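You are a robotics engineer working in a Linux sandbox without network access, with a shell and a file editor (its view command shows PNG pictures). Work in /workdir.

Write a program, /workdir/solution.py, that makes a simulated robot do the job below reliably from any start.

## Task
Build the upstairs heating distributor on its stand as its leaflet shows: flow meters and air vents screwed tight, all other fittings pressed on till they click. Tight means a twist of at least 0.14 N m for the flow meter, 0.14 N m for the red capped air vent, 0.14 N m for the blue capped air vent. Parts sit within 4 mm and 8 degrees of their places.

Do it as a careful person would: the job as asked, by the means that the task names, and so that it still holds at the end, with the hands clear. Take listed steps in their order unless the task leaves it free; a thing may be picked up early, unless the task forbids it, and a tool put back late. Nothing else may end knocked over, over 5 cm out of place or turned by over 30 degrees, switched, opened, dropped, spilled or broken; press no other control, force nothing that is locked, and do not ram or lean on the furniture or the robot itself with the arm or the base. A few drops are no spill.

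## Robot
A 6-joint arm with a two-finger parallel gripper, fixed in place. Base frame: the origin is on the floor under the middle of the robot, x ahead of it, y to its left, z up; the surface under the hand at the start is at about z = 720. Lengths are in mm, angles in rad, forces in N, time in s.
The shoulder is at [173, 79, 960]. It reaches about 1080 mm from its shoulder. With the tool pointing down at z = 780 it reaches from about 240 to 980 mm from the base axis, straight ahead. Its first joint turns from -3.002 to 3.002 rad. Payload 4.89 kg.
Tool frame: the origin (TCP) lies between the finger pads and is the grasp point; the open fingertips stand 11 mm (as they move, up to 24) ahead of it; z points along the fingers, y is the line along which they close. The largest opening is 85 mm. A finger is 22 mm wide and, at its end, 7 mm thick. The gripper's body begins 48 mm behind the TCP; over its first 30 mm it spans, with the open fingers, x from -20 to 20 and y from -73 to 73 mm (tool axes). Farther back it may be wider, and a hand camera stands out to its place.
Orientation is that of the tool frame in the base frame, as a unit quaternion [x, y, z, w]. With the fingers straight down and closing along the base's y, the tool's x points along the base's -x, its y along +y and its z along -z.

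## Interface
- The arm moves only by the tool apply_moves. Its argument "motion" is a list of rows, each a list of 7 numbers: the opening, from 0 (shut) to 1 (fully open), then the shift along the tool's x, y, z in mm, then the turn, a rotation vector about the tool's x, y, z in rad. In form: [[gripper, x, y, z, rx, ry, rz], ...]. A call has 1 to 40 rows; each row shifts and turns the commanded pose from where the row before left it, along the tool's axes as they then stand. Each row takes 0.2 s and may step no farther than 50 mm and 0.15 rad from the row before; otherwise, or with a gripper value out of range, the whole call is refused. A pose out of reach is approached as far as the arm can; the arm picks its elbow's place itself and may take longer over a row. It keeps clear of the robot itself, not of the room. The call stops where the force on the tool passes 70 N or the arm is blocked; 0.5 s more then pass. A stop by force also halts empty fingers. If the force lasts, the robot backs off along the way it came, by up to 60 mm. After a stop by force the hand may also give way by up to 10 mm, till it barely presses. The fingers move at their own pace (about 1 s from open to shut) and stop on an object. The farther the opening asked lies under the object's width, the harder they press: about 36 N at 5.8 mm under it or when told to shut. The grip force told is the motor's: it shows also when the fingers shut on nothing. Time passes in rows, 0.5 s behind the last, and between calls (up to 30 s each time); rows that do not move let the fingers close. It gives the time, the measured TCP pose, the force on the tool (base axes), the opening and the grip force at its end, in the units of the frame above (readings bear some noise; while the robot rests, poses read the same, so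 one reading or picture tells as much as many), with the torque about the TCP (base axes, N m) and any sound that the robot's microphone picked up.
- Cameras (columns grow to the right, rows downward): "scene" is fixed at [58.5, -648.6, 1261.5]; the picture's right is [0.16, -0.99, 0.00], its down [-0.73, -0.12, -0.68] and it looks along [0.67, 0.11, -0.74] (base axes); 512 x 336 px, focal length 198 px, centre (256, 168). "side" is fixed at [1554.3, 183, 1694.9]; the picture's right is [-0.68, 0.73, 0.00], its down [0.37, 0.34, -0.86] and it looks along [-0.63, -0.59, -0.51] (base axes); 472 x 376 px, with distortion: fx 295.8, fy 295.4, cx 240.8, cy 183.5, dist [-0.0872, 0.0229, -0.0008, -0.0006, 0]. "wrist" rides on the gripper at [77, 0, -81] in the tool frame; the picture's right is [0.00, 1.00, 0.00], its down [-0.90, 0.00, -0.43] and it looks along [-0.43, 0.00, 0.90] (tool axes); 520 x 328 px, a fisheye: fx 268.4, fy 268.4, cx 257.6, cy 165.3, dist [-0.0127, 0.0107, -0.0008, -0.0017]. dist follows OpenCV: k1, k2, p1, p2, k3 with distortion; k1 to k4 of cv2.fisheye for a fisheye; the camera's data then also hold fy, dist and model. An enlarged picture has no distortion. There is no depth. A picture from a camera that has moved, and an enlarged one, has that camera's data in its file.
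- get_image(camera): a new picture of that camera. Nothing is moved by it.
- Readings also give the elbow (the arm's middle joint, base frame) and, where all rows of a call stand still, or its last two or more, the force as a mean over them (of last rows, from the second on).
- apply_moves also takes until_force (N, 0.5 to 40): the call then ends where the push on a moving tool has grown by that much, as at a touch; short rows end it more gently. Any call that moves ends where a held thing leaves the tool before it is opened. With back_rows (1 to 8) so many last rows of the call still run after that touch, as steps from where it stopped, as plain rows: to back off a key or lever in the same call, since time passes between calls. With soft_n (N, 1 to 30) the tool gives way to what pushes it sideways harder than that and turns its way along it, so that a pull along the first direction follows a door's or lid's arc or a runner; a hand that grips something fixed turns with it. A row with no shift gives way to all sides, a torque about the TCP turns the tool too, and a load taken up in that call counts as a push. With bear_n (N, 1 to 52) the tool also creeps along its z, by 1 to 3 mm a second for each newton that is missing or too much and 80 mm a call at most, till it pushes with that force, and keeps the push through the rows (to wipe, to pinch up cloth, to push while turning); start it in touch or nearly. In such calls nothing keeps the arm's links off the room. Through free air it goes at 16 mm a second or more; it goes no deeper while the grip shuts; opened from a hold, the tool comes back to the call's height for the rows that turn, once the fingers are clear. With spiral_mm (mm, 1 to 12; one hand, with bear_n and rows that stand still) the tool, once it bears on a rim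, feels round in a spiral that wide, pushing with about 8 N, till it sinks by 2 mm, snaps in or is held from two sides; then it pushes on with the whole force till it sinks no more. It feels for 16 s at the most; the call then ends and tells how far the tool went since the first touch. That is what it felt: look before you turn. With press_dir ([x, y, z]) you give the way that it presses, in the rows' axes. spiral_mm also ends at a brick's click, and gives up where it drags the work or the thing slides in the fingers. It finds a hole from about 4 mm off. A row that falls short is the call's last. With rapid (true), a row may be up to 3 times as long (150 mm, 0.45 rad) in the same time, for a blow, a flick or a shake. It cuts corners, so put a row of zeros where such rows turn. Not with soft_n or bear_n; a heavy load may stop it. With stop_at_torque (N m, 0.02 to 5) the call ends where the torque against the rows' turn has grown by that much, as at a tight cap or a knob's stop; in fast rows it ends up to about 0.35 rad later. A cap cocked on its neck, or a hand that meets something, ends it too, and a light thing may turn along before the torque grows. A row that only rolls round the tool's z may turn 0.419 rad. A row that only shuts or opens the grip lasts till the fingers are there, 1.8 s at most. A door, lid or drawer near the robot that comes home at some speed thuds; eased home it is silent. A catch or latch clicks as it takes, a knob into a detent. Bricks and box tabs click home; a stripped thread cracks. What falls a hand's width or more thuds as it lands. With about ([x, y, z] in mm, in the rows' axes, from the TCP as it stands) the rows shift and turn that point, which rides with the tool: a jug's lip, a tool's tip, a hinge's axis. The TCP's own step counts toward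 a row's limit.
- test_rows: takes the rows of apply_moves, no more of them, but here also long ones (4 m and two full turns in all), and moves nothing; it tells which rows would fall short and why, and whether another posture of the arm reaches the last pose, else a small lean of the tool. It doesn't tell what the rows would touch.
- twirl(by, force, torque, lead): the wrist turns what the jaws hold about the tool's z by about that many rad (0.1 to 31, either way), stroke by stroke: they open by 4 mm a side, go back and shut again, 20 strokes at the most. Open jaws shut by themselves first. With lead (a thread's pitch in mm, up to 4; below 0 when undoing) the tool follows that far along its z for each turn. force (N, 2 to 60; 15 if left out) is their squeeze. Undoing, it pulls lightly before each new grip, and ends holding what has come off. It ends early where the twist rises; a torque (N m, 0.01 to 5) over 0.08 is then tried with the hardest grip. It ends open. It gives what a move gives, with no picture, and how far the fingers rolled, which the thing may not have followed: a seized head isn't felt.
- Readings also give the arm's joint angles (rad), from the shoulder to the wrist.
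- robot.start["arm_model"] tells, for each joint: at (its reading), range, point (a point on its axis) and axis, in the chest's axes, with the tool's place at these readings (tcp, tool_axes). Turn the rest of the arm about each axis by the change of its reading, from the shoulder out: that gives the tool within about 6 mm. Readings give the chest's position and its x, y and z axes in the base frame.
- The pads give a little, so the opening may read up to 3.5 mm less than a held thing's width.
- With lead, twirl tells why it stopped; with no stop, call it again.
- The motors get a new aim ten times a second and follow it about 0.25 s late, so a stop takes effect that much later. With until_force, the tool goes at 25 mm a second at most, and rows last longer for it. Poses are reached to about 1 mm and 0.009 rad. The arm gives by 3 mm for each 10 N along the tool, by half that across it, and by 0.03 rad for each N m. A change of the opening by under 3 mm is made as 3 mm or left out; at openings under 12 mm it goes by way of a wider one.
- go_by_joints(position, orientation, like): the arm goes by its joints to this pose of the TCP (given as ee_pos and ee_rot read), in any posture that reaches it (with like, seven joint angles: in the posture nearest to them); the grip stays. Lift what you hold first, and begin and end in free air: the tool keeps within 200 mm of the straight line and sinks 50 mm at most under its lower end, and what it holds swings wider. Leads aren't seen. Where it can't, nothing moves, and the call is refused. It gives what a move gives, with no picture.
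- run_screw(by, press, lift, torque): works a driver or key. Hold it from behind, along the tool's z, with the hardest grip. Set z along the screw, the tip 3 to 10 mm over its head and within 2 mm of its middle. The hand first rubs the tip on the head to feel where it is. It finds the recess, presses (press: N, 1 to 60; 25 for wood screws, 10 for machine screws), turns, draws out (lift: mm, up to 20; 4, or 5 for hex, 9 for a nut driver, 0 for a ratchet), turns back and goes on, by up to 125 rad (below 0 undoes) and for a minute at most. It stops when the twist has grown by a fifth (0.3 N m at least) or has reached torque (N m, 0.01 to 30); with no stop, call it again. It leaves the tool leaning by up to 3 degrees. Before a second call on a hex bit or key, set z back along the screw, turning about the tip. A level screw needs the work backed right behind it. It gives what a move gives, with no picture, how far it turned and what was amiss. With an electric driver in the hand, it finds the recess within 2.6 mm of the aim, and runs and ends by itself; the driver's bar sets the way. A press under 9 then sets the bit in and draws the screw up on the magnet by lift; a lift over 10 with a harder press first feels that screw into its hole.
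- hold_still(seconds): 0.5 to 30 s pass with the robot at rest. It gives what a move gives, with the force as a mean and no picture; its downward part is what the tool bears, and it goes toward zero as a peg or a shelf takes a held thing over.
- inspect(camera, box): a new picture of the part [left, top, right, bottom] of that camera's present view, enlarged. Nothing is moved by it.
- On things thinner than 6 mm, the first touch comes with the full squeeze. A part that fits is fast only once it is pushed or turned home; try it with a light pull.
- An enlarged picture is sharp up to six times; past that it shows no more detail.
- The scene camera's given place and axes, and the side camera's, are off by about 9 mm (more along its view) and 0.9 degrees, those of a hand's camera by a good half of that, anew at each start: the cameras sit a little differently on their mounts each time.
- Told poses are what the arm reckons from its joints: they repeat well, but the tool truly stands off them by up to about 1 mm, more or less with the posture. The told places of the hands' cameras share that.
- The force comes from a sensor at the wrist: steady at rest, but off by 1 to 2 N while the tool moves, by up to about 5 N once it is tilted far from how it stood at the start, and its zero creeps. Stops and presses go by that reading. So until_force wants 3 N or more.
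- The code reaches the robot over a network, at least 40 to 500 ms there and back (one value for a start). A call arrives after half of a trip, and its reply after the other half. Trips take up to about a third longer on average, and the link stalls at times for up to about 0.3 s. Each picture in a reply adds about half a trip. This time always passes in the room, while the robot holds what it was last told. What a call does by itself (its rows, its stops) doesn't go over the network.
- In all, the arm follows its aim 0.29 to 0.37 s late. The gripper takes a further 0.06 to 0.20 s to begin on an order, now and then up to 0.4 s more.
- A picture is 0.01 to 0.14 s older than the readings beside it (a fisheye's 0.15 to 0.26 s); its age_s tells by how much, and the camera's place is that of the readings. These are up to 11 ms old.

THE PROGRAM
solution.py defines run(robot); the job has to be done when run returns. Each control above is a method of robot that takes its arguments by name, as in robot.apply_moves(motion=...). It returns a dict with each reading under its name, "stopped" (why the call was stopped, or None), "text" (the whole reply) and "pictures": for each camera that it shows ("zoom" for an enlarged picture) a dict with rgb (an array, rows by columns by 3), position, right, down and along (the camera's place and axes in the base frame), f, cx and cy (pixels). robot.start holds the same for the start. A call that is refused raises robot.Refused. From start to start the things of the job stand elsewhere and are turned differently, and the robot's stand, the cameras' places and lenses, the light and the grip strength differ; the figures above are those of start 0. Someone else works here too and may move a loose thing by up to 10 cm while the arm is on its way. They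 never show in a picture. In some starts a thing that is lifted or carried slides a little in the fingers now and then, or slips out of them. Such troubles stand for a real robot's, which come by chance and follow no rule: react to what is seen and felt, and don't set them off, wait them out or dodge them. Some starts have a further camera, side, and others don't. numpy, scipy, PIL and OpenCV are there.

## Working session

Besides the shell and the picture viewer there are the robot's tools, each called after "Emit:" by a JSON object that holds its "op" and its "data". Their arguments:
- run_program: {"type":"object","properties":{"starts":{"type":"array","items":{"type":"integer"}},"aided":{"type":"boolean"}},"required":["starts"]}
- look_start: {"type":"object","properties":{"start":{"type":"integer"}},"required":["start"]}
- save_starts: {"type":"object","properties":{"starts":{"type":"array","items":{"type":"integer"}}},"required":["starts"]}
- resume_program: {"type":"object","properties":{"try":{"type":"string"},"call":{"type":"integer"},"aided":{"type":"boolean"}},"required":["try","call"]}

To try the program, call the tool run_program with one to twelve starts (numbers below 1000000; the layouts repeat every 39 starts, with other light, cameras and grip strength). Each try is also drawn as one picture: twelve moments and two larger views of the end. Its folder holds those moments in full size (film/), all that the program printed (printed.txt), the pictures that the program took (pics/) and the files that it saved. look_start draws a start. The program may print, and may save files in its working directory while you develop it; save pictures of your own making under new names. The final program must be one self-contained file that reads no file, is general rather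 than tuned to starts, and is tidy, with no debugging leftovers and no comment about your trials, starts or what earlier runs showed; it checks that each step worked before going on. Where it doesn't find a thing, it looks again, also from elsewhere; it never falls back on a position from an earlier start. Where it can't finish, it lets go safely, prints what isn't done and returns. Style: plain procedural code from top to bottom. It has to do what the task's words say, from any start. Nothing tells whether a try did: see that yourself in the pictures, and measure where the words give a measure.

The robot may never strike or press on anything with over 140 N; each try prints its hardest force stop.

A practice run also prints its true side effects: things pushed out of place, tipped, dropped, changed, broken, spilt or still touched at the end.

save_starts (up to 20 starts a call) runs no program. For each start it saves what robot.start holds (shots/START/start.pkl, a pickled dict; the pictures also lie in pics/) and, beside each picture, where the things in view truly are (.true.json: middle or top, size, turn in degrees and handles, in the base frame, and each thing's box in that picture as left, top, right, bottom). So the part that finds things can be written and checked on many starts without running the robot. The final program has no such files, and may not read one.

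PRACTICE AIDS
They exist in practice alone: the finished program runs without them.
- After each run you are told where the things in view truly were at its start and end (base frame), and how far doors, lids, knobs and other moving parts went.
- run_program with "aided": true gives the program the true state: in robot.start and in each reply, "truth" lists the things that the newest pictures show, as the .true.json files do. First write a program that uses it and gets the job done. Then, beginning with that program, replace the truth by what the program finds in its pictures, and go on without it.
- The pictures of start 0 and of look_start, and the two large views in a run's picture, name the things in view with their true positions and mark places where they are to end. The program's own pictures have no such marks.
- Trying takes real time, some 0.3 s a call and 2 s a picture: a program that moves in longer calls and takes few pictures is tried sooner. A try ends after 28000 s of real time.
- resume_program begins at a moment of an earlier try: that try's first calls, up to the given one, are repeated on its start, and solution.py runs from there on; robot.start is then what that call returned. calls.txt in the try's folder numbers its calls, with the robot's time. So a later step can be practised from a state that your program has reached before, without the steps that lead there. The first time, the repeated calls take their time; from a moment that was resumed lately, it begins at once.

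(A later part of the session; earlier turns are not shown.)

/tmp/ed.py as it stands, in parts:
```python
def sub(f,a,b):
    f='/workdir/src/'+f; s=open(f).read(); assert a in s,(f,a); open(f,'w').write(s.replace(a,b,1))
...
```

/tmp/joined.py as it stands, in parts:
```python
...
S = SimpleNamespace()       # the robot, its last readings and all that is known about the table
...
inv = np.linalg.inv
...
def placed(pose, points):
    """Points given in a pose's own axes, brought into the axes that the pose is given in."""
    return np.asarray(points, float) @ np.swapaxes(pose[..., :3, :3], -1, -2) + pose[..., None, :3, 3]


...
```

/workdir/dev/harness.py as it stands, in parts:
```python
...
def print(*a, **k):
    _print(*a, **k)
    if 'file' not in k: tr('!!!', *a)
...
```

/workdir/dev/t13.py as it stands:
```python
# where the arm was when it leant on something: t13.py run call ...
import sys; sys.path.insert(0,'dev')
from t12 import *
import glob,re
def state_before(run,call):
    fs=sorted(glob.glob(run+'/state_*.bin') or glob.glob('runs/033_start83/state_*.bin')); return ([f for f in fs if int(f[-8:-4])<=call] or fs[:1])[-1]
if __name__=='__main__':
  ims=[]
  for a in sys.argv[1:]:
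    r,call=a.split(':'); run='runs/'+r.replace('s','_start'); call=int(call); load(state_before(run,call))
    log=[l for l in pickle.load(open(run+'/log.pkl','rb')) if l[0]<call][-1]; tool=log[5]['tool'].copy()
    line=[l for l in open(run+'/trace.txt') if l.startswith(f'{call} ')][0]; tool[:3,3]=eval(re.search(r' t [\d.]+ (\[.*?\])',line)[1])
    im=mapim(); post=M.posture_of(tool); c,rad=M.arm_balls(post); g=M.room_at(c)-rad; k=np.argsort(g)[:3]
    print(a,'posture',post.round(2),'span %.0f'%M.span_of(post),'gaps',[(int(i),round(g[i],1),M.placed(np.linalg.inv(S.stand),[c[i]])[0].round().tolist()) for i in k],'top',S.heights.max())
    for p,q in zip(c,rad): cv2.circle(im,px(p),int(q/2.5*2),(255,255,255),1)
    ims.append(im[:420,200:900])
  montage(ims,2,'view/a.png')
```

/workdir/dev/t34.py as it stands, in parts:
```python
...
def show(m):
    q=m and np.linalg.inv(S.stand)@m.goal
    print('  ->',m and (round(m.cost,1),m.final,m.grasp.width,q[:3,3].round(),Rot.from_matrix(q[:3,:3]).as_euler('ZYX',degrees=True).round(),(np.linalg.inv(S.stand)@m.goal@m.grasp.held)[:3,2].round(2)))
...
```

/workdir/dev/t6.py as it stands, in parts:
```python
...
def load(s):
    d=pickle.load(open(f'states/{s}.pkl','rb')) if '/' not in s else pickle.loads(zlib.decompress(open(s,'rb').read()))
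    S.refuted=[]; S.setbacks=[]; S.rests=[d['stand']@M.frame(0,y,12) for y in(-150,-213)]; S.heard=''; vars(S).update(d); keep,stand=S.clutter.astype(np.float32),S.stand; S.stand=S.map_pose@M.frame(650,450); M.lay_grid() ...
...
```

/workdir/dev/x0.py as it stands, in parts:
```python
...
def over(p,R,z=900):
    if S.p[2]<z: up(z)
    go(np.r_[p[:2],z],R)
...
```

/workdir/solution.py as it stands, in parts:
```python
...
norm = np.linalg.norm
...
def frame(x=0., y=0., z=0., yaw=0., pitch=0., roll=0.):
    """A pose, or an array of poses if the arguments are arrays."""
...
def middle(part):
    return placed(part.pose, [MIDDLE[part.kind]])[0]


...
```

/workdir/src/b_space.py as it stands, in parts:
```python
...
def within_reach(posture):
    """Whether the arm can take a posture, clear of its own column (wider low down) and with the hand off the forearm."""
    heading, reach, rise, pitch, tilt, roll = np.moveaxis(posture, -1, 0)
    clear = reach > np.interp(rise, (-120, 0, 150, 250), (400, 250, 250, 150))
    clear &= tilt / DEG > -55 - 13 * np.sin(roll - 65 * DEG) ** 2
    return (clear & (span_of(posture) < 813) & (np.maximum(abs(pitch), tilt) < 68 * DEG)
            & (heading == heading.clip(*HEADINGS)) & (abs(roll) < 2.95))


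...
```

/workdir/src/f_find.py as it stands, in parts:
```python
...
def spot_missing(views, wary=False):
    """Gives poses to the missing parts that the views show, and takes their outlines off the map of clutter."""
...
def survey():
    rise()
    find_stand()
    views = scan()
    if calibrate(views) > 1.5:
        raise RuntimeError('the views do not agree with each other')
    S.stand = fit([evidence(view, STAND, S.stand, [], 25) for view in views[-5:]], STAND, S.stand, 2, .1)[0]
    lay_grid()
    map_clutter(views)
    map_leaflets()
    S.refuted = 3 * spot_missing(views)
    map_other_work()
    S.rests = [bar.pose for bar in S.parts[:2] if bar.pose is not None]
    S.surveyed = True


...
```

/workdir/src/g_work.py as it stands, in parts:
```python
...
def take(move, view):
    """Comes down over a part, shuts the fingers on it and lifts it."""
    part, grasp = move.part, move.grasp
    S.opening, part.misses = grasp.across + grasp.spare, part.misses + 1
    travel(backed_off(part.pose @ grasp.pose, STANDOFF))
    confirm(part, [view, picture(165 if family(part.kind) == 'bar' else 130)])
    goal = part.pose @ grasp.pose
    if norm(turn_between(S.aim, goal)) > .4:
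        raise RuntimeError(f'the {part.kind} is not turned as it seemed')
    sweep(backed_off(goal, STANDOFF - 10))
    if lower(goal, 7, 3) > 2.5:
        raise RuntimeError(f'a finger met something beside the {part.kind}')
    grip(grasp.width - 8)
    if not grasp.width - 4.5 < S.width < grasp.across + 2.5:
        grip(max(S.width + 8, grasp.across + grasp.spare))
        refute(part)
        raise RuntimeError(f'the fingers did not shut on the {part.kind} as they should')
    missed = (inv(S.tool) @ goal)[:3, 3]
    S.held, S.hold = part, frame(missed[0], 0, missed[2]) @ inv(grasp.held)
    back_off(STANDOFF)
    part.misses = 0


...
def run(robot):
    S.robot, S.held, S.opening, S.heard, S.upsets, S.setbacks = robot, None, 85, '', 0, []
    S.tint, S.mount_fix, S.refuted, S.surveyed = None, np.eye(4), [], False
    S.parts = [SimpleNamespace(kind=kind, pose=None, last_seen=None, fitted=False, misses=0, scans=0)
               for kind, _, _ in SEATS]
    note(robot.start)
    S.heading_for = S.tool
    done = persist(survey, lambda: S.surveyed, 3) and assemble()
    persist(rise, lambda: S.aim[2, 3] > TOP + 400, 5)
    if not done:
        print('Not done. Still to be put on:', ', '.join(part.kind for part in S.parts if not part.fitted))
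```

```bash
cd /workdir && cat src/c_vision.py
```

```text
# -------------------------------------------------------------------------------------------------------- vision

EDGE = 5            # a millimetre of matching outline counts as much as this many square millimetres of paint

# The pitches at which each family can come to rest, the most usual first, and the paints that give the kinds away.
PITCHES = {'clip': (0, np.pi / 2, np.pi), 'vent': (np.pi / 2, 0), 'meter': (np.pi / 2, 0, 102 * DEG),
           'actuator': (np.pi / 2, 0, np.pi), 'handle': (np.pi / 2, 0, np.pi), 'dial': (0, np.pi / 2, np.pi, 64 * DEG)}
SEED_PAINTS = {RED: ('meter', 'red vent', 'red handle'), BLUE: ('blue vent', 'blue handle'), BLACK: ('clip',),
               WHITE: ('actuator', 'red dial', 'blue dial')}


def new_view(picture):
    """A picture with its camera, its paints and the hand's pose and opening at the time."""
    told = np.eye(4)
    told[:3, :3] = Rotation.from_matrix(np.c_[picture['right'], picture['down'], picture['along']]).as_matrix()
    told[:3, 3] = picture['position']
    lens = np.array([[picture['f'], 0, picture['cx'] - .5], [0, picture['f'], picture['cy'] - .5], [0, 0, 1]])
    rgb = np.ascontiguousarray(picture['rgb'], np.uint8)
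    paints = paints_of(rgb, picture['f'] / max(told[2, 3] - TOP, 100))
    return SimpleNamespace(rgb=rgb, told=told, lens=lens, paints=paints, tool=S.tool, width=S.width)


def paints_of(rgb, scale):
    """How much each pixel looks like each paint, from 0 to 100, judged against the green of the table near it."""
    smooth = cv2.GaussianBlur(rgb.astype(np.float32), (0, 0), .8)
    r, g, b = np.log(smooth + 6).transpose(2, 0, 1)
    green, warm = 2 * g - r - b, r - b
    glare = ramp(smooth[..., 0], 225, 240) * ramp(r - g, -.01, .01)
    greenish = (green > .14) & (green < .55) & (g > 3.7) & (glare < .5)
    if S.tint is None:      # the table is the coolest of all that is greenish
        S.tint = [.25, np.quantile(np.append(warm[greenish], .15), .3), 5]
    table = greenish & (abs(warm - S.tint[1]) < .12)
    if table.mean() > .08:
        S.tint = [np.median(value[table]) for value in (green, warm, g)]
    window = (int(80 * scale),) * 2
    level = (cv2.blur(g * table, window) + .02 * S.tint[2]) / (cv2.blur(table.astype(np.float32), window) + .02)
    red = ramp(-green, .05, .22) * ramp(r - g, .06, .14)
    green, light = green / S.tint[0], g - level
    bright = np.maximum(ramp(light, .25, .4), glare)
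    faded = S.tint[1] * (1 - bright)        # a colour cast fades where the picture is bright
    warm = warm - warm.clip(np.minimum(faded, S.tint[1]), np.maximum(faded, S.tint[1]))
    plain = (1 - ramp(abs(warm), .13, .26)) * (1 - red)
    neutral = plain * (1 - ramp(green - .15 * ramp(-light, .1, .4), .35, .7))
    dark = (1 - ramp(light, -1.05, -.7)) * (1 - ramp(abs(warm), .25, .45))
    paints = np.zeros(g.shape + (8,), np.float32)
    paints[..., GREEN] = (plain - neutral) * (1 - dark) * (1 - bright)
    paints[..., RED] = red
    paints[..., BLUE] = ramp(-warm, .16, .36)
    paints[..., BRASS] = np.maximum(ramp(warm, .13, .26), glare * ramp(warm, -.04, .04)) * (1 - red)
    paints[..., WHITE] = np.maximum(neutral * (.6 * ramp(light, -.7, -.3) + .4 * ramp(light, 0, .2)), plain * bright)
    paints[..., GREY] = neutral * ramp(light, -1.2, -.8) * (1 - .6 * ramp(light, 0, .2))
    paints[..., BLACK] = np.maximum(neutral * (1 - .45 * ramp(light, -.35, -.1) - .55 * ramp(light, -.08, .1)), dark)
    paints[..., ANY] = .5 - .5 * paints[..., GREEN]
    return (100 * paints).astype(np.int8)


def camera(view):
    return view.told @ S.mount_fix


def pixels(view, points):
    seen = placed(inv(camera(view)), points) @ view.lens.T
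    return seen[..., :2] / np.maximum(seen[..., 2:], 1)


def rays(view, uv):
    return unit(np.c_[uv, np.ones(len(uv))] @ inv(view.lens).T @ camera(view)[:3, :3].T)


def outline(view, solids, grow=0):
    """Which pixels of a view the solids cover."""
    mask = np.zeros(view.rgb.shape[:2], np.uint8)
    for corners, _ in solids:
        fill(mask, pixels(view, corners), 1)
    return cv2.dilate(mask, np.ones((2 * grow + 1, 2 * grow + 1), np.uint8)) > 0


def hand_outline(view):
    return outline(view, solids_of(hand_shape(view.width), view.tool), int(view.lens[0, 0] / 90))


def sample(view, image, points):
    """An image's values at the pixels where a view sees the points (rows by columns by 3); 0 outside."""
    uv = pixels(view, points).astype(np.float32)
    return cv2.remap(image.astype(np.float32), uv[..., 0], uv[..., 1], cv2.INTER_LINEAR)


def edges_of(rgb, scale):
    """How much of an edge lies between each pixel and its neighbour below, and its neighbour to the right."""
    blur = max(.6, scale / 3)
    smooth = cv2.GaussianBlur(np.log(rgb + np.float32(25)), (0, 0), blur)
    down, right = (norm(np.diff(smooth, axis=axis, append=smooth.take([-1], axis)), axis=2) for axis in (0, 1))
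    slope = np.hypot(down, right) + 1e-6
    strength = slope / (slope + .2 / (blur + .6)) - .2
    return strength * down / slope, strength * right / slope


def off_ground(view):
    """Which pixels of a view look past the table's edge, or at something large that stands on it."""
    plane = (view.lens @ (inv(camera(view)) @ S.map_pose)[:3])[:, [0, 1, 3]] * (CELL, CELL, 1)
    return cv2.warpPerspective(S.ground.astype(np.uint8), plane, view.rgb.shape[1::-1]) == 0


def evidence(view, shape, pose, others, margin):
    """The part of a view around a shape: its edges, and each pixel's gain if a paint covers what is expected there."""
    corners = placed(pose, np.vstack([corners for corners, _ in shape]))
    eye = camera(view)[:3, 3]
    scale = view.lens[0, 0] / norm(corners.mean(0) - eye)
    uv = pixels(view, corners)
    size = np.array(view.rgb.shape[1::-1])
    low = np.clip(uv.min(0) - margin * scale, 0, size - 2).astype(int)
    high = np.clip(uv.max(0) + margin * scale, low + 2, size).astype(int)
    window = np.s_[low[1]:high[1], low[0]:high[0]]
    ground, floor = np.full(view.rgb.shape[:2], GREEN, np.uint8), corners[:, 2].min() + 13
    for solid, paint in sorted(others, key=top_of):
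        if solid[:, 2].max() < floor:
            fill(ground, pixels(view, solid), paint)
    ground = ground[window][..., None]
    paints = view.paints[window].astype(np.int16)
    expected = np.take_along_axis(paints, ground, 2)
    gain = np.zeros(paints.shape[:2] + (9,), np.int16)
    gain[..., :ANY] = paints[..., :ANY] - expected - (100 - expected - paints[..., :ANY]).clip(0) // 4
    gain[..., ANY] = ((50 - 1.5 * expected) * (ground == GREEN))[..., 0]
    if shape is SHAPES['actuator']:     # its small blue spot tells best which way it points
        gain[..., BLUE] = 5 * (paints[..., BLUE] - 35)
    if others:
        unknown = off_ground(view)[window] & (ground[..., 0] == GREEN)
        gain[unknown, WHITE:], paints[unknown] = 0, 0
    shown = ~(hand_outline(view) | outline(view, [solid for solid in others if top_of(solid) > floor], 1))[window]
    own = sorted({paint for _, paint in shape} - {ANY, GREY})
    return SimpleNamespace(gain=(gain * shown[..., None]).ravel(), shown=shown,
                           cells=np.arange(0, gain.size, 9).reshape(shown.shape),
                           edges=[edge * shown for edge in edges_of(view.rgb[window], scale)],
                           alike=(paints * (np.arange(8) != ground))[..., own].max(-1),
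                           eye=eye, lens=view.lens @ inv(camera(view))[:3], low=low, scale=scale)


def drawing(patch, shape, pose):
    """The paints that a shape would show in a patch of a view; 8 where it doesn't reach."""
    image = np.full(patch.cells.shape, 8, np.uint8)
    lens, eye = patch.lens @ pose, (patch.eye - pose[:3, 3]) @ pose[:3, :3]
    across = np.array([0, shape is not STAND, 1])       # the axes along which its solids can hide each other
    for corners, paint in sorted(shape, key=lambda solid: -(solid[0].sum(0) / len(solid[0]) - eye) ** 2 @ across):
        seen = corners @ lens[:, :3].T + lens[:, 3]
        fill(image, seen[:, :2] / seen[:, 2:] - patch.low, paint)
    return image


def score(patches, shape, pose):
    """How well a shape's paints and edges match the patches, in square millimetres."""
    total = 0
    for patch in patches:
        image = drawing(patch, shape, pose)
        down, right = patch.edges
        edges = down[:-1][image[1:] != image[:-1]].sum() + right[:, :-1][image[:, 1:] != image[:, :-1]].sum()
        total += patch.gain.take(patch.cells + image).sum() / 100 / patch.scale ** 2 + EDGE * edges / patch.scale
    return total


def quality(patches, shape, pose):
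    """How well a shape explains the views: inside its outline and round it, where its paints must end; up to 1 each."""
    inside, around, area = [np.zeros(1)], [np.zeros(1)], 0
    for patch in patches:
        image = drawing(patch, shape, pose)
        gap = cv2.distanceTransform((image == 8).astype(np.uint8), cv2.DIST_L2, 3) / patch.scale
        inside.append(patch.gain.take(patch.cells + image)[(image < ANY) & patch.shown])
        around.append(100 - patch.alike[(gap > 2) & (gap < 6) & patch.shown])
        area += (image < ANY).sum()
    inside, around = np.concatenate(inside), np.concatenate(around)
    return inside.sum() / max(len(inside), area / 2) / 100, around.mean() / 100


def fit(patches, shape, pose, step, finest, free=(0, 1, 5), axes=np.eye(3)):
    """Shifts (0, 1, 2) and turns (3, 4, 5) a shape along and about the axes till it matches the patches best."""
    corners = np.vstack([corners for corners, _ in shape])
    centre, lever = (corners.min(0) + corners.max(0)) / 2, np.ptp(corners, axis=0).max() / 3
    best = score(patches, shape, pose)
    for _ in range(60):
        moved = False
        for way, sign in product(free, (1, -1)):
            trial = pose.copy()
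            if way < 3:
                trial[:3, 3] += sign * step * axes[:, way]
            else:
                trial[:3, :3] = Rotation.from_rotvec(sign * step / lever * axes[:, way - 3]).as_matrix() @ pose[:3, :3]
                trial[:3, 3] += (pose - trial)[:3, :3] @ centre
            value = score(patches, shape, trial)
            if value > best:
                best, pose, moved = value, trial, True
        if not moved:
            step /= 2
            if step < finest:
                break
    return pose, best


def crossing(a, b, uv_a, uv_b):
    """Where the rays through matching pixels of two views come closest, and by how much they miss each other."""
    eye_a, eye_b, ray_a, ray_b = camera(a)[:3, 3], camera(b)[:3, 3], rays(a, uv_a), rays(b, uv_b)
    across = np.cross(ray_a, ray_b)
    square = (across ** 2).sum(1) + 1e-9
    along = (np.cross(eye_b - eye_a, ray_b) * across).sum(1) / square
    return eye_a + ray_a * along[:, None], across @ (eye_b - eye_a) / np.sqrt(square)


def calibrate(views):
    """Finds how the camera sits on the wrist: rays to the same feature must meet, on the table if it lies there."""
    sift = cv2.SIFT_create(900, contrastThreshold=.012, enable_precise_upscale=True)
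    features = [sift.detectAndCompute(cv2.cvtColor(view.rgb, cv2.COLOR_RGB2GRAY), np.uint8(~hand_outline(view)))
                for view in views]
    pairs = []
    for (a, (spots_a, looks_a)), (b, (spots_b, looks_b)) in combinations(zip(views, features), 2):
        if min(len(spots_a), len(spots_b)) < 20 or not 60 < norm((a.told - b.told)[:3, 3]) < 420:
            continue
        matches = [m for m, n in cv2.BFMatcher().knnMatch(looks_a, looks_b, k=2) if m.distance < .7 * n.distance]
        if len(matches) >= 12:
            uv_a = np.array([spots_a[m.queryIdx].pt for m in matches])
            uv_b = np.array([spots_b[m.trainIdx].pt for m in matches])
            points, miss = crossing(a, b, uv_a, uv_b)
            good = (abs(miss) < 25) & (points[:, 2] > TOP - 70) & (points[:, 2] < TOP + 280)
            pairs.append((a, b, uv_a[good], uv_b[good]))

    if not pairs:
        return np.inf

    def misses(fix, levelling):
        S.mount_fix = frame(*fix)
        points, miss = map(np.concatenate, zip(*[crossing(*pair) for pair in pairs]))
        height = points[:, 2] - TOP
        return np.r_[miss, levelling * np.where(height < 6, height, height - 12.2).clip(-5, 5)]

    fix = np.zeros(6)
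    for width, levelling in ((3, 0), (1, 0), (.4, .15)):
        fix = least_squares(misses, fix, loss='cauchy', f_scale=width, x_scale=[1, 1, 1, .003, .003, .003],
                            args=(levelling,), ftol=1e-5).x
    return np.median(abs(np.split(misses(fix, 0), 2)[0]))


def blobs(mask):
    """Middle, direction, length and width of each patch of a map."""
    count, labels = cv2.connectedComponents(mask.astype(np.uint8))
    found = []
    for label in range(1, count):
        points = np.argwhere(labels == label)[:, ::-1] * CELL
        if len(points) > 8:
            axes = np.linalg.eigh(np.cov(points.T))[1]
            low, high = np.quantile(points @ axes, (.01, .99), 0)
            found.append((axes @ (low + high) / 2, axes[:, 1], *(high - low + CELL)[::-1]))
    return found


def plane_under(view):
    """A grid of points under a view, at the height of the stand's board."""
    x, y = np.meshgrid(*camera(view)[:2, 3, None] + np.arange(-750, 750, CELL))
    return np.dstack([x, y, np.full(x.shape, TOP + 12)])


def spot_stand(view):
    """The stand's rough pose from its red and its blue label, or None."""
    plane = plane_under(view)
    labels = []
    for paint in (RED, BLUE):
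        mask = cv2.morphologyEx((sample(view, view.paints[..., paint], plane) > 25).astype(np.uint8),
                                cv2.MORPH_CLOSE, np.ones((7, 7), np.uint8))
        labels.append([(centre + plane[0, 0, :2], way) for centre, way, length, width in blobs(mask)
                       if 45 < length < 100 and width < 32])
    best, stand = .35, None
    for (red, red_way), (blue, blue_way) in product(*labels):
        across = unit(red - blue)
        if abs(norm(red - blue) - 83) < 12 and abs(across @ red_way) + abs(across @ blue_way) < .4:
            pose = frame(*(red - 12 * across), TOP, np.arctan2(-across[0], across[1]))
            patches = [evidence(view, STAND, pose, [], 30)]
            pose = fit(patches, STAND, pose, 4, 1)[0]
            if quality(patches, STAND, pose)[0] > best:
                best, stand = quality(patches, STAND, pose)[0], pose
    return stand


def fit_bar(bar, pose, views, free):
    """A bar's pose, and how well it matches: by the rings and studs of its ports, or by all of it if it has rolled."""
    marks, others = (bar_as_seen(bar.kind), known_solids(bar)) if rolled(pose) else (SHAPES[bar.kind][:8], [])
    patches = [evidence(view, marks, pose, others, 16) for view in views]
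    pose = fit(patches, marks, pose, 2, .05, (*free, 3) if rolled(pose) else free, levelled(pose)[:3, :3])[0]
    if abs(pose[2, 2]) < .2:        # so near to its side, it lies flat on it
        pose = pose @ frame(z=16, roll=np.arctan(pose[2, 2] / pose[2, 1])) @ frame(z=-16)
    return pose, quality(patches, marks, pose)[0]


def bar_lines(kind, views):
    """Level poses along which a bar may lie: its rings and stripes make a streak 185 mm long at their true height."""
    lines = []
    for view, height in product(views, range(30, 120, 15)):
        mask = sample(view, view.paints[..., SHAPES[kind][0][1]], S.grid + height * UP) > 40
        streaks = blobs(cv2.morphologyEx(mask.astype(np.uint8), cv2.MORPH_CLOSE, np.ones((15, 15), np.uint8)))
        lines += [S.map_pose @ frame(*centre, height, np.arctan2(*way[::-1]))
                  for centre, way, length, width in streaks if 165 < length < 195 and width < 70]
    return np.reshape(lines, (-1, 4, 4))


def spot_bar(bar, views):
    """A loose bar's pose, or None. It is tried along the lines that most views agree on, turned and rolled all ways."""
    shape, lines = bar_as_seen(bar.kind), bar_lines(bar.kind, views)
    lines = lines[max(norm((lines - lines[:, None])[..., :2, 3], axis=-1) < 60, key=sum, default=[])]
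    near = len(lines) and (views if len(views) <= 4 else best_views(views, lines[:, :3, 3].mean(0), 4))
    if not near:
        return None
    patches = [evidence(view, shape, frame(*lines[0, :2, 3], TOP + 16), known_solids(), 200) for view in near]
    fits = []
    for roll in np.array([0, 45, -45, 70, -70, 90, -90, 115, -115]) * DEG:
        turns = frame(z=-16, yaw=BOTH_WAYS[:, None]) @ frame(y=(-10, 0, 10), roll=roll) @ frame(z=-16)
        guesses = (lines[::len(lines) // 8 + 1, None, None] @ turns).reshape(-1, 4, 4)
        guess = max(guesses, key=lambda guess: score(patches, shape, guess))
        fits.append(fit(patches, shape, guess, 4, 1, range(6), levelled(guess)[:3, :3]))
    pose = max(fits, key=lambda fitted: fitted[1])[0]
    pose, match = fit_bar(bar, pose if rolled(pose) else levelled(pose), near, (0, 1, 2, 5))
    return pose if match > .17 else None


def best_views(views, point, count):
    """The views that show a point most closely and steeply, clear of the hand and of the picture's edges."""
    ranked = []
    for view in views:
        ray = camera(view)[:3, 3] - point
        uv = pixels(view, point + 35 * np.array([[0, 0, 0], [1, 0, 0], [-1, 0, 0], [0, 1, 0], [0, -1, 0]])).astype(int)
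        if (uv >= 0).all() and (uv < view.rgb.shape[1::-1]).all() and not hand_outline(view)[uv[:, 1], uv[:, 0]].any():
            line = point + np.linspace(.2, .8, 25)[:, None] * ray
            if (line[:, 2] - TOP > S.clutter[cells_of(line)]).all():
                ranked.append((unit(ray)[2] ** 3 * np.sqrt(view.lens[0, 0] / norm(ray)), len(ranked), view))
    return [view for _, _, view in sorted(ranked, reverse=True)[:count]]


def stereo_points(a, b):
    """The surface points that two neighbouring views agree on."""
    eye_a, eye_b = camera(a), camera(b)
    baseline, right = norm((eye_b - eye_a)[:3, 3]), unit((eye_b - eye_a)[:3, 3])
    down = unit(np.cross((eye_a + eye_b)[:3, 2], right))
    axes = np.c_[right, down, np.cross(right, down)]
    lens = np.array([[330, 0, 540], [0, 330, 330], [0, 0, 1.]])
    images = [cv2.warpPerspective(view.rgb * ~hand_outline(view)[..., None],
                                  lens @ axes.T @ eye[:3, :3] @ inv(view.lens), (880, 660))
              for view, eye in ((a, eye_a), (b, eye_b))]
    matcher = cv2.StereoSGBM_create(0, 16 * int(baseline / 9.6 + 1), 5, P1=600, P2=3200, disp12MaxDiff=1,
                                    preFilterCap=31, uniquenessRatio=12, speckleWindowSize=200, speckleRange=2,
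                                    mode=cv2.STEREO_SGBM_MODE_SGBM_3WAY)
    shift = matcher.compute(*images) / 16
    v, u = np.nonzero((shift > 20) & (cv2.erode(images[0].max(2), np.ones((7, 7), np.uint8)) > 0))
    depth = 330 * baseline / shift[v, u]
    return eye_a[:3, 3] + (np.c_[u, v, np.ones(len(u))] @ inv(lens).T * depth[:, None]) @ axes.T


def bare_table(view, points):
    """For each point (rows by columns by 3), whether the view sees the table's green through it."""
    return sample(view, cv2.erode(((view.paints[..., GREEN] > 75) & ~hand_outline(view)).astype(np.uint8),
                                  np.ones((2, 2), np.uint8)), points) > .99


def map_clutter(views):
    """Maps the height of all that stands on the table, and where the table is bare."""
    heights = [np.zeros(S.grid.shape[:2], np.float32)] * 2
    for a, b in zip(views, views[1:]):
        if 50 < norm((a.told - b.told)[:3, 3]) < 190 and norm(turn_between(a.told, b.told)) < .7:
            points = stereo_points(a, b)
            points = points[(points[:, 2] > TOP + 6) & (points[:, 2] < TOP + 330)]
            points = np.resize(points, (len(points) // 100 + 1, 100, 3))
            points = points[sum(bare_table(view, points) for view in views) == 0]
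            heights.append(np.zeros_like(heights[0]))
            np.maximum.at(heights[-1], cells_of(points), points[:, 2] - TOP)
    near = [cv2.dilate(height, np.ones((3, 3), np.uint8)) for height in heights]
    agreed = [height * (sum((abs(other - height) < 6 + height / 15) & (other > 0) for other in near) >= 2)
              for height in heights]
    S.clutter = cv2.morphologyEx(np.max(agreed, 0), cv2.MORPH_CLOSE, np.ones((3, 3), np.uint8))
    tall = cv2.morphologyEx(S.clutter * (S.clutter > 70), cv2.MORPH_CLOSE, np.ones((13, 13), np.uint8))
    S.bare = sum(bare_table(view, S.grid) for view in views) >= 1
    S.bare = cv2.morphologyEx(S.bare.astype(np.uint8), cv2.MORPH_CLOSE, np.ones((3, 3), np.uint8)) > 0
    patches = cv2.connectedComponents(cv2.erode(S.bare.astype(np.uint8), np.ones((5, 5), np.uint8)))[1]
    table = np.zeros(S.bare.shape, np.uint8)
    fill(table, np.argwhere((patches > 0) & (np.bincount(patches.ravel())[patches] > 1500))[:, ::-1], 1)
    S.table = table > 0
    S.bare &= S.table
    S.ground = S.table & (cv2.morphologyEx(S.bare.astype(np.uint8), cv2.MORPH_CLOSE, np.ones((33, 33), np.uint8)) > 0)
    S.clutter = np.max([S.clutter, tall, np.float32(25) * (S.table & ~S.bare)], 0)
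    S.clutter[(gap_to(height_map(solids_of(STAND, S.stand)) > 0) < 10) & (S.clutter < 110)] = 0
    S.clutter[distance_out(S.grid) < 215] = 0


def map_leaflets():
    """Maps each steep flat slope in the clutter as a whole board, from its foot to its top edge."""
    count, labels = cv2.connectedComponents(((S.clutter > 70) & S.table).astype(np.uint8))
    cells = np.dstack([*np.indices(labels.shape), np.ones(labels.shape)])
    for tall in (labels == label for label in range(1, count) if (labels == label).sum() > 500):
        plane = least_squares(lambda plane: cells[tall] @ plane - S.clutter[tall], (0, 0, 150), loss='soft_l1').x
        slope, along = (cells @ plane).astype(np.float32), cells @ (-plane[1], plane[0], 0)
        flat = tall & (abs(slope - S.clutter) < 8)
        if flat.sum() > .5 * tall.sum() and norm(plane[:2]) > CELL:
            ends, top = np.quantile(along[flat], (.001, .999)), np.quantile(slope[flat], .998)
            board = (along == along.clip(*ends)) & (slope == slope.clip(0, top))
            S.clutter[board] = S.leaflets[board] = slope[board]
            S.ground[board] = S.bare[board] = False


def map_other_work():
    """Glass and thin things escape the stereo views, so a crowded area far from the stand counts as tall."""
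    foreign = (S.clutter > 0) & S.table & (norm(S.grid - S.stand[:3, 3], axis=-1) > 530)
    inside = gap_to(gap_to(foreign) > 200) > 208
    S.clutter[inside], S.bare[inside] = S.clutter[inside].clip(145), False


def seeds(views, paint):
    """Points over the table where the views show a lump of a paint, with bare table near it and nothing known on it."""
    total, weight, green = np.zeros((3,) + S.grid.shape[:2], np.float32)
    plane = np.dstack([S.grid[..., :2], level_under(S.grid) + 20])
    solids = known_solids()[1:]
    for view in views:
        shown = ~hand_outline(view) & ~outline(view, solids)
        trust = sample(view, shown, plane) * unit(camera(view)[:3, 3] - plane)[..., 2] ** 16
        total += trust * sample(view, view.paints[..., paint], plane)
        green += trust * sample(view, np.maximum(view.paints[..., GREEN], view.paints[..., BRASS]), plane)
        weight += trust
    lumps = cv2.GaussianBlur(total / (weight + 1e-4), (0, 0), 6 / CELL)
    peaks = (lumps > 20) & (lumps == cv2.dilate(lumps, np.ones((11, 11), np.uint8))) & (S.clutter < 70)
    peaks &= (cv2.blur(green, (33, 33)) > 25 * cv2.blur(weight, (33, 33))) & (gap_to(S.table) < 15)
    peaks &= norm(plane - S.stand[:3, 3], axis=-1) < 680
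    return plane[peaks]


def anchor_of(kind):
    """The middle of the paint by which a kind is spotted, in its own axes."""
    paint = next(paint for paint, kinds in SEED_PAINTS.items() if kind in kinds)
    return next(corners.mean(0) for corners, own in SHAPES[kind] if own == paint)


def match_part(kind, seed, views, others, likely=None):
    """The resting pose of a kind that fits the views best near a seed. A likely pitch wins a close contest."""
    shape, pitches = SHAPES[kind], PITCHES[family(kind)]
    likely = pitches[0] if likely is None else likely
    level = level_under([seed])[0]
    patches = [evidence(view, shape, resting(kind, *seed[:2], 0, 0, level), others, 40) for view in views]
    fits = []
    for pitch in pitches:
        spins = 1 if pitch % np.pi == 0 and family(kind) not in ('clip', 'handle') else 16
        guesses = resting(kind, 0, 0, np.arange(spins) * np.pi / 8, pitch, level)
        guesses[:, :2, 3] += seed[:2] - placed(guesses, [anchor_of(kind)])[:, 0, :2]
        usual = abs(pitch - likely) < .1
        for alike in np.array_split(guesses, min(spins, 4 if usual else 2)):
            pose, value = fit(patches, shape, max(alike, key=lambda guess: score(patches, shape, guess)), 3, .7)
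            fits.append((value * (1 if usual else .9), len(fits), pose))
    pose, value = fit(patches, shape, max(fits)[2], .7, .12)
    (inside, around), value = quality(patches, shape, pose), value / len(views)
    remote = ramp(norm((pose - S.stand)[:3, 3]), 450, 650)
    trust = (min(value / 1300, 1) + inside + 4 * around - 2 - remote) * (inside > .2) * (around > .7)
    return SimpleNamespace(kind=kind, pose=pose, score=value, trust=trust, views=len(views), quality=(inside, around))


def match_on_seat(part, seat, views):
    """The pose that fits the views best for a fitting that stands on or over a seat, and how well it fits."""
    shape = SHAPES[part.kind]
    patches = [evidence(view, shape, seat, known_solids(part), 20) for view in views]
    pose = fit(patches, shape, seat @ frame(z=3), 2, .2, (0, 1, 2))[0]
    return pose, quality(patches, shape, pose)[0] * (norm((pose - seat)[:2, 3]) < 6)


def along_needle(kind, pose, views):
    """A part's pose; that of an upright dial is turned so that its x runs along its red needle."""
    if family(kind) != 'dial' or pose[2, 2] < .9:
        return pose
    turns, radii = np.meshgrid(np.arange(360) * DEG, np.arange(4, 12))
    face = placed(pose, np.dstack([radii * np.cos(turns), radii * np.sin(turns), np.full(radii.shape, 28)]))
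    red = sum(sample(view, (view.rgb[..., 0] + 9.) / (view.rgb[..., 1] + 9.), face) for view in views).sum(0)
    return pose @ frame(yaw=np.convolve(np.tile(red, 3), np.hanning(15), 'same')[360:720].argmax() * DEG)


def spot_fittings(views, wary):
    """Gives poses to the missing fittings that the views show. Wary, it asks more where a close look has found none."""
    missing = [part for part in S.parts if part.pose is None]
    others, found = known_solids(), []
    for paint, kinds in SEED_PAINTS.items():
        kinds = [kind for kind in kinds if any(part.kind == kind for part in missing)]
        for seed in seeds(views, paint) if kinds else []:
            near = best_views(views, seed, 3)
            found += [match_part(kind, seed, near, others) for kind in kinds if near]
    distinct, beside_tall = [], gap_to(S.clutter > 150) < 15
    for match in sorted(found, key=lambda match: -match.score):
        doubt = .3 * sum(norm(middle(match) - place) < 25 for place in S.refuted)
        if (match.trust > 2.5 + wary * doubt and not beside_tall[cells_of(middle(match))]
                and all(norm(middle(match) - middle(other)) > 22 for other in distinct)):
            match.trust -= doubt + .4 * (match.views == 1)
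            distinct.append(match)
    for match in sorted(distinct, key=lambda match: -match.trust):
        for part in missing:
            if part.kind == match.kind and part.pose is None:
                part.pose = match.pose
                break
    return [middle(match) for match in distinct if not any(part.pose is match.pose for part in missing)]
```

```bash
cd /workdir && cat dev/t21.py dev/harness.py | head -150; ls runs/043_start14 | head -30; grep -n -i "setback\|red handle" runs/043_start14/printed.txt | tail -30
```

```text
import sys; sys.path.insert(0,'dev')
from t13 import *
from pv import get
def at(run,call):
    load(state_before(run,call)); l=[l for l in pickle.load(open(run+'/log.pkl','rb')) if l[0]<=call][-1]; st=l[5]
    for p,(k,pose,f) in zip(S.parts,st['parts']): p.pose,p.fitted=pose,f
    S.aim=S.tool=st['tool']; return st
def explain(start,goal,width,ld):
    ends=M.posture_of(np.array([start,goal])); print(ends)
    for lift in (None,0,30,60,100,150,210,280,360):
        chain=ends
        if lift is not None:
            raised=ends.copy(); raised[:,2]=min(ends[:,2].max()+lift,520); raised[:,1]=np.minimum(raised[:,1],np.sqrt(808**2-raised[:,2]**2)); chain=np.array([ends[0],*raised,ends[1]])
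        poses=np.concatenate([[start],M.in_steps(chain,12,.07)]); gaps=M.clearance(poses,width,ld)
        away=[np.linalg.norm(poses[:,:3,3]-poses[e,:3,3],axis=1) for e in (0,-1)]
        wanted=np.minimum(18,np.minimum(gaps[0]+away[0]/5,gaps[-1]+away[1]/5)-3); i=(gaps-np.minimum(wanted,3)).argmin()
        print(lift,gaps[0],gaps[-1],i,len(poses),gaps[i],wanted[i].round(),M.posture_of(poses[i]),M.placed(np.linalg.inv(S.stand),[poses[i,:3,3]]))
if __name__=='__main__':
  for run,call,kind,where,seat in (('runs/031_start84',545,'actuator',(270,81),15),('runs/031_start92',47,'clip',(-49,154),None)):
    at(run,call); p=min((p for p in M.loose_parts() if p.kind==kind),key=lambda p:np.linalg.norm(sp(M.middle(p))-where))
    m=M.plan(p,M.seat_pose(M.SEATS[seat]) if seat else None); print(m.cost,m.grasp.swing/M.DEG,sp(m.goal[:3,3]))
    start=M.backed_off(p.pose@m.grasp.pose,60); S.held,S.hold=p,np.linalg.inv(m.grasp.held); M.map_room(); goal=M.backed_off(m.goal@m.grasp.held,30)
    explain(start,goal,m.grasp.width,M.placed(S.hold,M.load_points(kind)))


# ===== dev harness
import pickle, base64, zlib, os, sys, traceback
np.set_printoptions(precision=1, suppress=True, linewidth=200)
LOG = []; TRACE = open('trace.txt', 'w')
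def tr(*a): print(*a, file=TRACE, flush=True)
PLAIN = ('hardest press of base, trunk or arm so far','stops so far','t','ee_pos','ee_rot','ft_force','torque','width','finger_force','joint angles','elbow','chest position','chest axes','mean force',"joints allow a turn about the tool's z of")
DROP = {}
def bars_only(start):
    rng = np.random.default_rng(int(abs(start['ee_pos'][0]) * 10) + int(OPT.get('seed', 0)))
    DROP.update([[('flow bar', rng.integers(5, 13)), ('return bar', rng.integers(5, 11))][int(rng.random() < .6)]])
    globals()['assemble'] = lambda: all([fill_seat(s) for s in SEATS[:2]])
def fumbling(start, steps=(0, 1, 4)):
    rng = np.random.default_rng(int(abs(start['ee_pos'][0]) * 10) + int(OPT.get('seed', 0)))
    STEPS[:] = [STEPS[i] for i in steps]; used = {s[0] for step in STEPS for s in step}
    far, hemmed, plain = lies_far, hemmed_in, bring
    def fumble(goal):
        part = S.held
        if family(part.kind) != 'bar' and not getattr(part, 'fumbled', 0) and goal[2, 3] > TOP + 30:
            part.fumbled = 1; map_room()
            for _ in range(40):
                pose = backed_off(S.aim, rng.uniform(10, 70)) @ frame(pitch=rng.choice([-1, 1]) * rng.uniform(.5, 1.1))
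                if clearance(in_steps(posture_of(np.array([S.aim, pose])), 12, .07), 85).min() > 8:
                    sweep(pose); tr('!!! TEST DROP'); grip(85)
        return plain(goal)
    globals().update(lies_far=lambda p: p.kind in used and far(p), hemmed_in=lambda p: p.kind in used and hemmed(p), bring=fumble)
class Spy:
    def __init__(s, robot): s.r, s.start, s.Refused, s.n = robot, robot.start, robot.Refused, OPT.get('call', 0)
    def __getattr__(s, name):
        def call(**kw):
            fell = name == 'apply_moves' and DROP and S.held and S.held.kind in DROP and len(kw) == 1 and len(kw['motion']) > 1
            if fell:
                k = DROP[S.held.kind]; DROP[S.held.kind] -= len(kw['motion']); fell = k < len(kw['motion'])
            if fell:
                del DROP[S.held.kind]; kw['motion'] = [row if i < k else [.6] + row[1:] for i, row in enumerate((kw['motion'] + [[0] * 7] * 3)[:k + 3])]
            r = getattr(s.r, name)(**kw); s.n += 1
            if fell: r['stopped'] = 'left the tool'; tr('!!! TEST DROP', k)
            who = [f.name for f in traceback.extract_stack()[:-1] if f.name not in ('follow','move_freely','call','run','_run','assemble','fill_seat','carry_out','wrapped','persist','<lambda>','advance','move_part') and f.filename.endswith('solution.py')]
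            who = '/'.join(who[-3:])
            if 'truth' in r: S.truth = r['truth']
            if name == 'inspect':
                p = r['pictures']['zoom']
                state = dict(tool=S.tool, width=S.width, held=S.held and S.held.kind, hold=getattr(S, 'hold', None), fix=S.mount_fix, tint=S.tint, stand=getattr(S, 'stand', None), parts=[(q.kind, q.pose, q.fitted) for q in S.parts])
                LOG.append((s.n, who, {k: v for k, v in p.items() if k != 'rgb'}, cv2.imencode('.png', np.ascontiguousarray(p['rgb'], np.uint8))[1], r.get('truth'), state))
                tr(s.n, who, 'picture', truth_of(S.held.kind, S.tool @ S.hold, True) if S.held else '')
            elif 't' in r:
                extra = ['STOP' if 'changed by as much' in l else l[:260] for l in r['text'].split('\n') if l.split(':')[0] not in PLAIN and l]
                tr(s.n, who, len(kw.get('motion', [])), {k: v for k, v in kw.items() if k not in ('motion', 'press_dir')} or '', 't', r['t'], r['ee_pos'], 'F', r['ft_force'], 'T', r['torque'], 'w', r['width'], *extra)
            return r
        return call
NAMES = {'clip':'saddle clip','meter':'flow meter','red vent':'red capped air vent','blue vent':'blue capped air vent','actuator':'valve actuator','red dial':'red dial thermometer','blue dial':'blue dial thermometer'}
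def truth_of(kind, pose, tool=False):
    c = placed(pose, [MIDDLE[kind]])[0]
    tt = [x for x in getattr(S, 'truth', []) if x['name'] == NAMES.get(kind, kind) or ('handle' in kind and 'handle' in x['name'] and kind.split()[0] in x['name'])]
    if not tt: return f'{kind}: no truth'
    x = min(tt, key=lambda x: norm(c - x['centre'])); e = x['centre'] - c
    ax = pose[:3, 2] if abs(pose[2, 2]) < .7 else pose[:3, 0]
    return f"{kind}: truth-belief {e @ S.tool[:3, :3] if tool else e} yaw {x['yaw']} vs {np.degrees(np.arctan2(ax[1], ax[0])):.0f} tilt {x['tilt']} vs {np.degrees(np.arccos(pose[2, 2].clip(-1, 1))):.0f}"
def wrap(name, after=None, before=None):
    f = globals()[name]
    def wrapped(*a, **k):
        if before: before(*a)
        r = f(*a, **k)
        if after: after(r, *a)
        return r
    globals()[name] = wrapped
def state():
    d = {k: v for k, v in vars(S).items() if k not in ('robot', 'room', 'heights', 'grid', 'leaflets', 'reply', 'truth', 'filled', 'views')}
    d['clutter'] = S.clutter.round().astype(np.uint16)
    return zlib.compress(pickle.dumps(d))
def checkpoint(*a): open(f'state_{S.robot.n:04d}.bin', 'wb').write(state()); tr('=== checkpoint', S.robot.n, a[0][0] if a else '', 'cpu', round(time.process_time()), 'wall', round(time.time() - T0))
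wrap('fill_seat', before=checkpoint)
wrap('recheck', after=lambda r, part, *a: tr('   recheck', r is not None, truth_of(part.kind, part.pose) if part.pose is not None else None))
wrap('measure_bar', after=lambda r, bar, seat: bar.pose is not None and tr('   bar', r, (inv(S.stand) @ bar.pose)[:3, 3], truth_of(bar.kind, bar.pose)))
wrap('search', after=lambda r, part: tr('!!! search', part.kind, part.pose is not None and (placed(inv(S.stand), [middle(part)])[0], truth_of(part.kind, part.pose))))
wrap('draw_in', before=checkpoint)
wrap('push', before=lambda p, k: tr('--- push', p.kind, 'c', round(k.cost, 1), k.length, k.way @ S.stand[:3, :3], 'toolz', (inv(S.stand) @ k.start)[:3, 2], placed(inv(S.stand), [middle(p)])[0], round(distance_out(middle(p))), 'axis', (inv(S.stand) @ p.pose)[:3, 2]), after=lambda r, p, most: p.pose is None and tr('--- raked to', placed(inv(S.stand), [p.last_seen])[0]))
wrap('lower', after=lambda r, *a: tr('   above', round(r, 1)))
wrap('carry_out', before=lambda m, view: tr('--- move', m.part.kind, 'final' if m.final else 'to spot', 'cost', round(m.cost, 1), 'w', m.grasp.width, m.grasp.spare, *(['across', round(m.grasp.across), 'roll', [round(np.degrees(np.arctan2(p[2, 1], p[2, 2]))) for p in (m.part.pose, m.goal)], 'r', round(np.degrees(np.arccos(-m.grasp.pose[2, 2].clip(-1, 1))))] if 'bar' in m.part.kind else []), 'swing', round(m.grasp.swing / DEG), 'pitch', round(np.degrees(np.arccos(m.part.pose[2, 2].clip(-1, 1)))), 'from', placed(inv(S.stand), [middle(m.part)])[0], 'to', (inv(S.stand) @ m.goal)[:3, 3]))
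_print = print
def print(*a, **k):
    _print(*a, **k)
    if 'file' not in k: tr('!!!', *a)
_run = run; T0 = time.time()
def run(robot):
    spy = Spy(robot)
    try:
        if 'state' in OPT:
            d = pickle.loads(zlib.decompress(base64.b64decode(OPT['state']))); S.refuted, S.upsets, S.rests = [], 0, [d['stand'] @ frame(0, y, 12) for y in (-150, -213)]; vars(S).update(d); S.robot = spy; [vars(p).setdefault(k, 0) for p in S.parts for k in ('misses', 'scans')]
            keep, stand = S.clutter.astype(np.float32), S.stand; S.stand = S.map_pose @ frame(650, 450); lay_grid(); S.clutter, S.stand = keep, stand; map_leaflets(); map_other_work()
            note(robot.start, S.aim)
            exec(OPT.get('code', 'assemble()'), globals())
        else:
            globals()['START'] = robot.start; exec(OPT.get('pre', ''), globals())
            _run(spy)
    except (Exception, SystemExit):
        print(traceback.format_exc()[-900:])
    finally:
        pickle.dump(LOG, open('log.pkl', 'wb'))
        print('filled', sum(p.fitted for p in S.parts), 't', S.reply['t'], 'cpu', round(time.process_time()), 'wall', round(time.time() - T0))
calls.txt
film
film.png
log.pkl
pics
printed.txt
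solution.py
state_0055.bin
state_0071.bin
state_0100.bin
state_0197.bin
state_0235.bin
state_0273.bin
state_0349.bin
state_0414.bin
state_0606.bin
state_0636.bin
state_0678.bin
trace.txt
1:Setback: the return bar left the fingers.
2:Setback: the clip is no longer where it was.
3:Setback: the clip left the fingers.
4:Setback: the clip left the fingers.
5:Setback: the clip left the fingers.
6:Setback: the clip left the fingers.
7:Setback: the clip left the fingers.
8:Setback: the blue handle left the fingers.
9:Setback: the red handle left the fingers.
10:Setback: the fingers did not shut on the red handle as they should.
11:Setback: the meter left the fingers.
12:Setback: the fingers find no way to the red handle.
13:Setback: the fingers find no way to the red handle.
14:Setback: the fingers find no way to the red handle.
15:Setback: the blue dial left the fingers.
16:Setback: the red dial left the fingers.
17:Not done. Still to be put on: blue vent, red vent, meter, meter, meter, meter, actuator, actuator, actuator, actuator, red handle
```

```bash
cd /workdir && cat > /tmp/q.py <<'E'
import sys; sys.path.insert(0,'dev')
from t13 import *
import glob
load('runs/043_start14/state_0055.bin')
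print([ (np.round(p[:2]), np.round(M.placed(np.linalg.inv(S.stand),[p])[0][:2])) for p in S.refuted[:len(S.refuted)//3+1]])
print(S.stand[:3,3])
E
python /tmp/q.py; grep -n "search red handle" runs/043_start14/trace.txt | cut -c1-200
```

```text
[(array([1096., -106.]), array([ 451., -208.])), (array([1047.,  -56.]), array([ 451., -138.])), (array([1096., -106.]), array([ 451., -208.]))]
[ 629.95 -276.79  720.  ]
592:!!! search red handle (array([-477.9, -106.5,    9.5]), 'red handle: no truth')
654:!!! search red handle (array([ 451.1, -137.9,    9.5]), 'red handle: no truth')
775:!!! search red handle (array([ 458.4, -150.8,    9.5]), 'red handle: no truth')
952:!!! search red handle (array([ 458.2, -138.5,    9.5]), 'red handle: no truth')
1014:!!! search red handle (array([ 457.8, -150.3,    9.5]), 'red handle: no truth')
1076:!!! search red handle (array([ 458.1, -150. ,    9.5]), 'red handle: no truth')
1138:!!! search red handle (array([ 457.9, -139.3,    9.5]), 'red handle: no truth')
1200:!!! search red handle (array([ 451.4, -137.7,    9.5]), 'red handle: no truth')
1261:!!! search red handle (array([ 451.9, -137.7,    9.5]), 'red handle: no truth')
1323:!!! search red handle (array([ 451.9, -138.2,    9.5]), 'red handle: no truth')
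```

```bash
cd /workdir && cat > /tmp/e.py <<'E'
import sys; sys.path.insert(0,'dev')
from ed import *
sub('b_space.py','"""Whether the arm can take a posture, clear of its own column (wider low down) and with the hand off the forearm."""','"""Whether the arm can take a posture, clear of its own column and with the hand off the forearm."""')
sub('c_vision.py','''    """Gives poses to the missing fittings that the views show. Wary, it asks more where a close look has found none."""
''','''    """Gives poses to the missing fittings that the views show, and tells the places of look-alikes that are left over.

    Wary, it asks more where a close look has found none. A part that has been held is never one of the look-alikes.
    """
''')
sub('c_vision.py','''        for part in missing:
            if part.kind == match.kind and part.pose is None:
                part.pose''','''        strange = any(norm(middle(match) - place) < 25 for place in S.strangers)
        for part in missing:
            if part.kind == match.kind and part.pose is None and not (strange and part.handled):
                part.pose''')
sub('f_find.py','''    S.refuted = 3 * spot_missing(views)
''','''    S.strangers = spot_missing(views)
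    S.refuted = 3 * S.strangers
''')
sub('g_work.py','''    S.held, S.hold = part, frame(missed[0], 0, missed[2]) @ inv(grasp.held)
''','''    S.held, S.hold, part.handled = part, frame(missed[0], 0, missed[2]) @ inv(grasp.held), True
''')
sub('g_work.py','''    S.tint, S.mount_fix, S.refuted, S.surveyed = None, np.eye(4), [], False
    S.parts = [SimpleNamespace(kind=kind, pose=None, last_seen=None, fitted=False, misses=0, scans=0)
''','''    S.tint, S.mount_fix, S.strangers, S.refuted, S.surveyed = None, np.eye(4), [], [], False
    S.parts = [SimpleNamespace(kind=kind, pose=None, last_seen=None, handled=False, fitted=False, misses=0, scans=0)
''')
sub('../dev/harness.py',"S.refuted, S.upsets, S.rests = [], 0,","S.strangers, S.refuted, S.upsets, S.rests = [], [], 0,")
sub('../dev/harness.py',"for k in ('misses', 'scans')]","for k in ('misses', 'scans', 'handled')]")
E
python /tmp/e.py && awk 'length>120{print FILENAME": "FNR}' src/*.py; cat dev/off.py | head -60; cat dev/t13.py | head -30; python dev/build.py final; python -m pyflakes solution.py 2>&1 | head; grep -n "strangers" src/*.py
```

```text
# offline helpers: load the source parts as one module
import sys,glob,types,pickle,time,numpy as np,cv2
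from scipy.spatial.transform import Rotation as Rot
np.set_printoptions(precision=2,suppress=True,linewidth=200)
M=types.ModuleType('M'); SRC=''.join(open(f).read() for f in sorted(glob.glob('/workdir/src/*.py')))
open('/tmp/joined.py','w').write(SRC); exec(compile(SRC,'/tmp/joined.py','exec'),M.__dict__); S=M.S
NAMES={'saddle clip':'clip','flow meter':'meter','red capped air vent':'red vent','blue capped air vent':'blue vent','valve actuator':'actuator','flow bar':'flow bar','return bar':'return bar','red dial thermometer':'red dial','blue dial thermometer':'blue dial'}
def overlay(view,solids,im=None,col=(0,255,255)):
    im=view.rgb[...,::-1].copy() if im is None else im
    for c,p in solids:
        cv2.polylines(im,[cv2.convexHull(np.round(M.pixels(view,c)*16).clip(-9e4,9e4).astype(np.int32))],True,col,1,cv2.LINE_AA,4)
    return im
PAL=np.array([[0,160,0],[0,0,255],[255,60,0],[0,180,255],[255,255,255],[130,130,130],[120,0,120],[0,0,0]],float)
def paintim(view): return np.clip(view.paints.astype(float)/100@PAL,0,255).astype(np.uint8)
def montage(ims,cols,f,sc=1):
    h=max(i.shape[0] for i in ims); w=max(i.shape[1] for i in ims); ims=[np.pad(i,((0,h-i.shape[0]),(0,w-i.shape[1]),(0,0))) for i in ims]
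    ims+=[ims[0]*0]*(-len(ims)%cols); m=np.vstack([np.hstack(ims[i:i+cols]) for i in range(0,len(ims),cols)])
    cv2.imwrite(f,m if sc==1 else cv2.resize(m,None,fx=sc,fy=sc,interpolation=cv2.INTER_AREA))
def heat(H): return cv2.applyColorMap(np.clip(np.sqrt(H[::-1].clip(0)/300)*255,0,255).astype(np.uint8),cv2.COLORMAP_TURBO)
def views_of(folder):
    "all logged pictures of a run as views, with call number, caller, truth and state"
    out=[]
    for n,who,p,png,truth,st in pickle.load(open(folder+'/log.pkl','rb')):
        S.tool,S.width,S.tint,S.mount_fix=st['tool'],st['width'],st['tint'],st['fix']
        v=M.new_view(dict(p,rgb=cv2.imdecode(png,1))); v.n,v.who,v.truth,v.st=n,who,truth,st; out.append(v)
    return out
# where the arm was when it leant on something: t13.py run call ...
import sys; sys.path.insert(0,'dev')
from t12 import *
import glob,re
def state_before(run,call):
    fs=sorted(glob.glob(run+'/state_*.bin') or glob.glob('runs/033_start83/state_*.bin')); return ([f for f in fs if int(f[-8:-4])<=call] or fs[:1])[-1]
if __name__=='__main__':
  ims=[]
  for a in sys.argv[1:]:
    r,call=a.split(':'); run='runs/'+r.replace('s','_start'); call=int(call); load(state_before(run,call))
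    log=[l for l in pickle.load(open(run+'/log.pkl','rb')) if l[0]<call][-1]; tool=log[5]['tool'].copy()
    line=[l for l in open(run+'/trace.txt') if l.startswith(f'{call} ')][0]; tool[:3,3]=eval(re.search(r' t [\d.]+ (\[.*?\])',line)[1])
    im=mapim(); post=M.posture_of(tool); c,rad=M.arm_balls(post); g=M.room_at(c)-rad; k=np.argsort(g)[:3]
    print(a,'posture',post.round(2),'span %.0f'%M.span_of(post),'gaps',[(int(i),round(g[i],1),M.placed(np.linalg.inv(S.stand),[c[i]])[0].round().tolist()) for i in k],'top',S.heights.max())
    for p,q in zip(c,rad): cv2.circle(im,px(p),int(q/2.5*2),(255,255,255),1)
    ims.append(im[:420,200:900])
  montage(ims,2,'view/a.png')
1891 lines
python3.13: No module named pyflakes
src/c_vision.py:494:        strange = any(norm(middle(match) - place) < 25 for place in S.strangers)
src/f_find.py:51:    strangers = spot_fittings(views, wary)
src/f_find.py:63:    return strangers
src/f_find.py:76:    S.strangers = spot_missing(views)
src/f_find.py:77:    S.refuted = 3 * S.strangers
src/g_work.py:340:    S.tint, S.mount_fix, S.strangers, S.refuted, S.surveyed = None, np.eye(4), [], [], False
```

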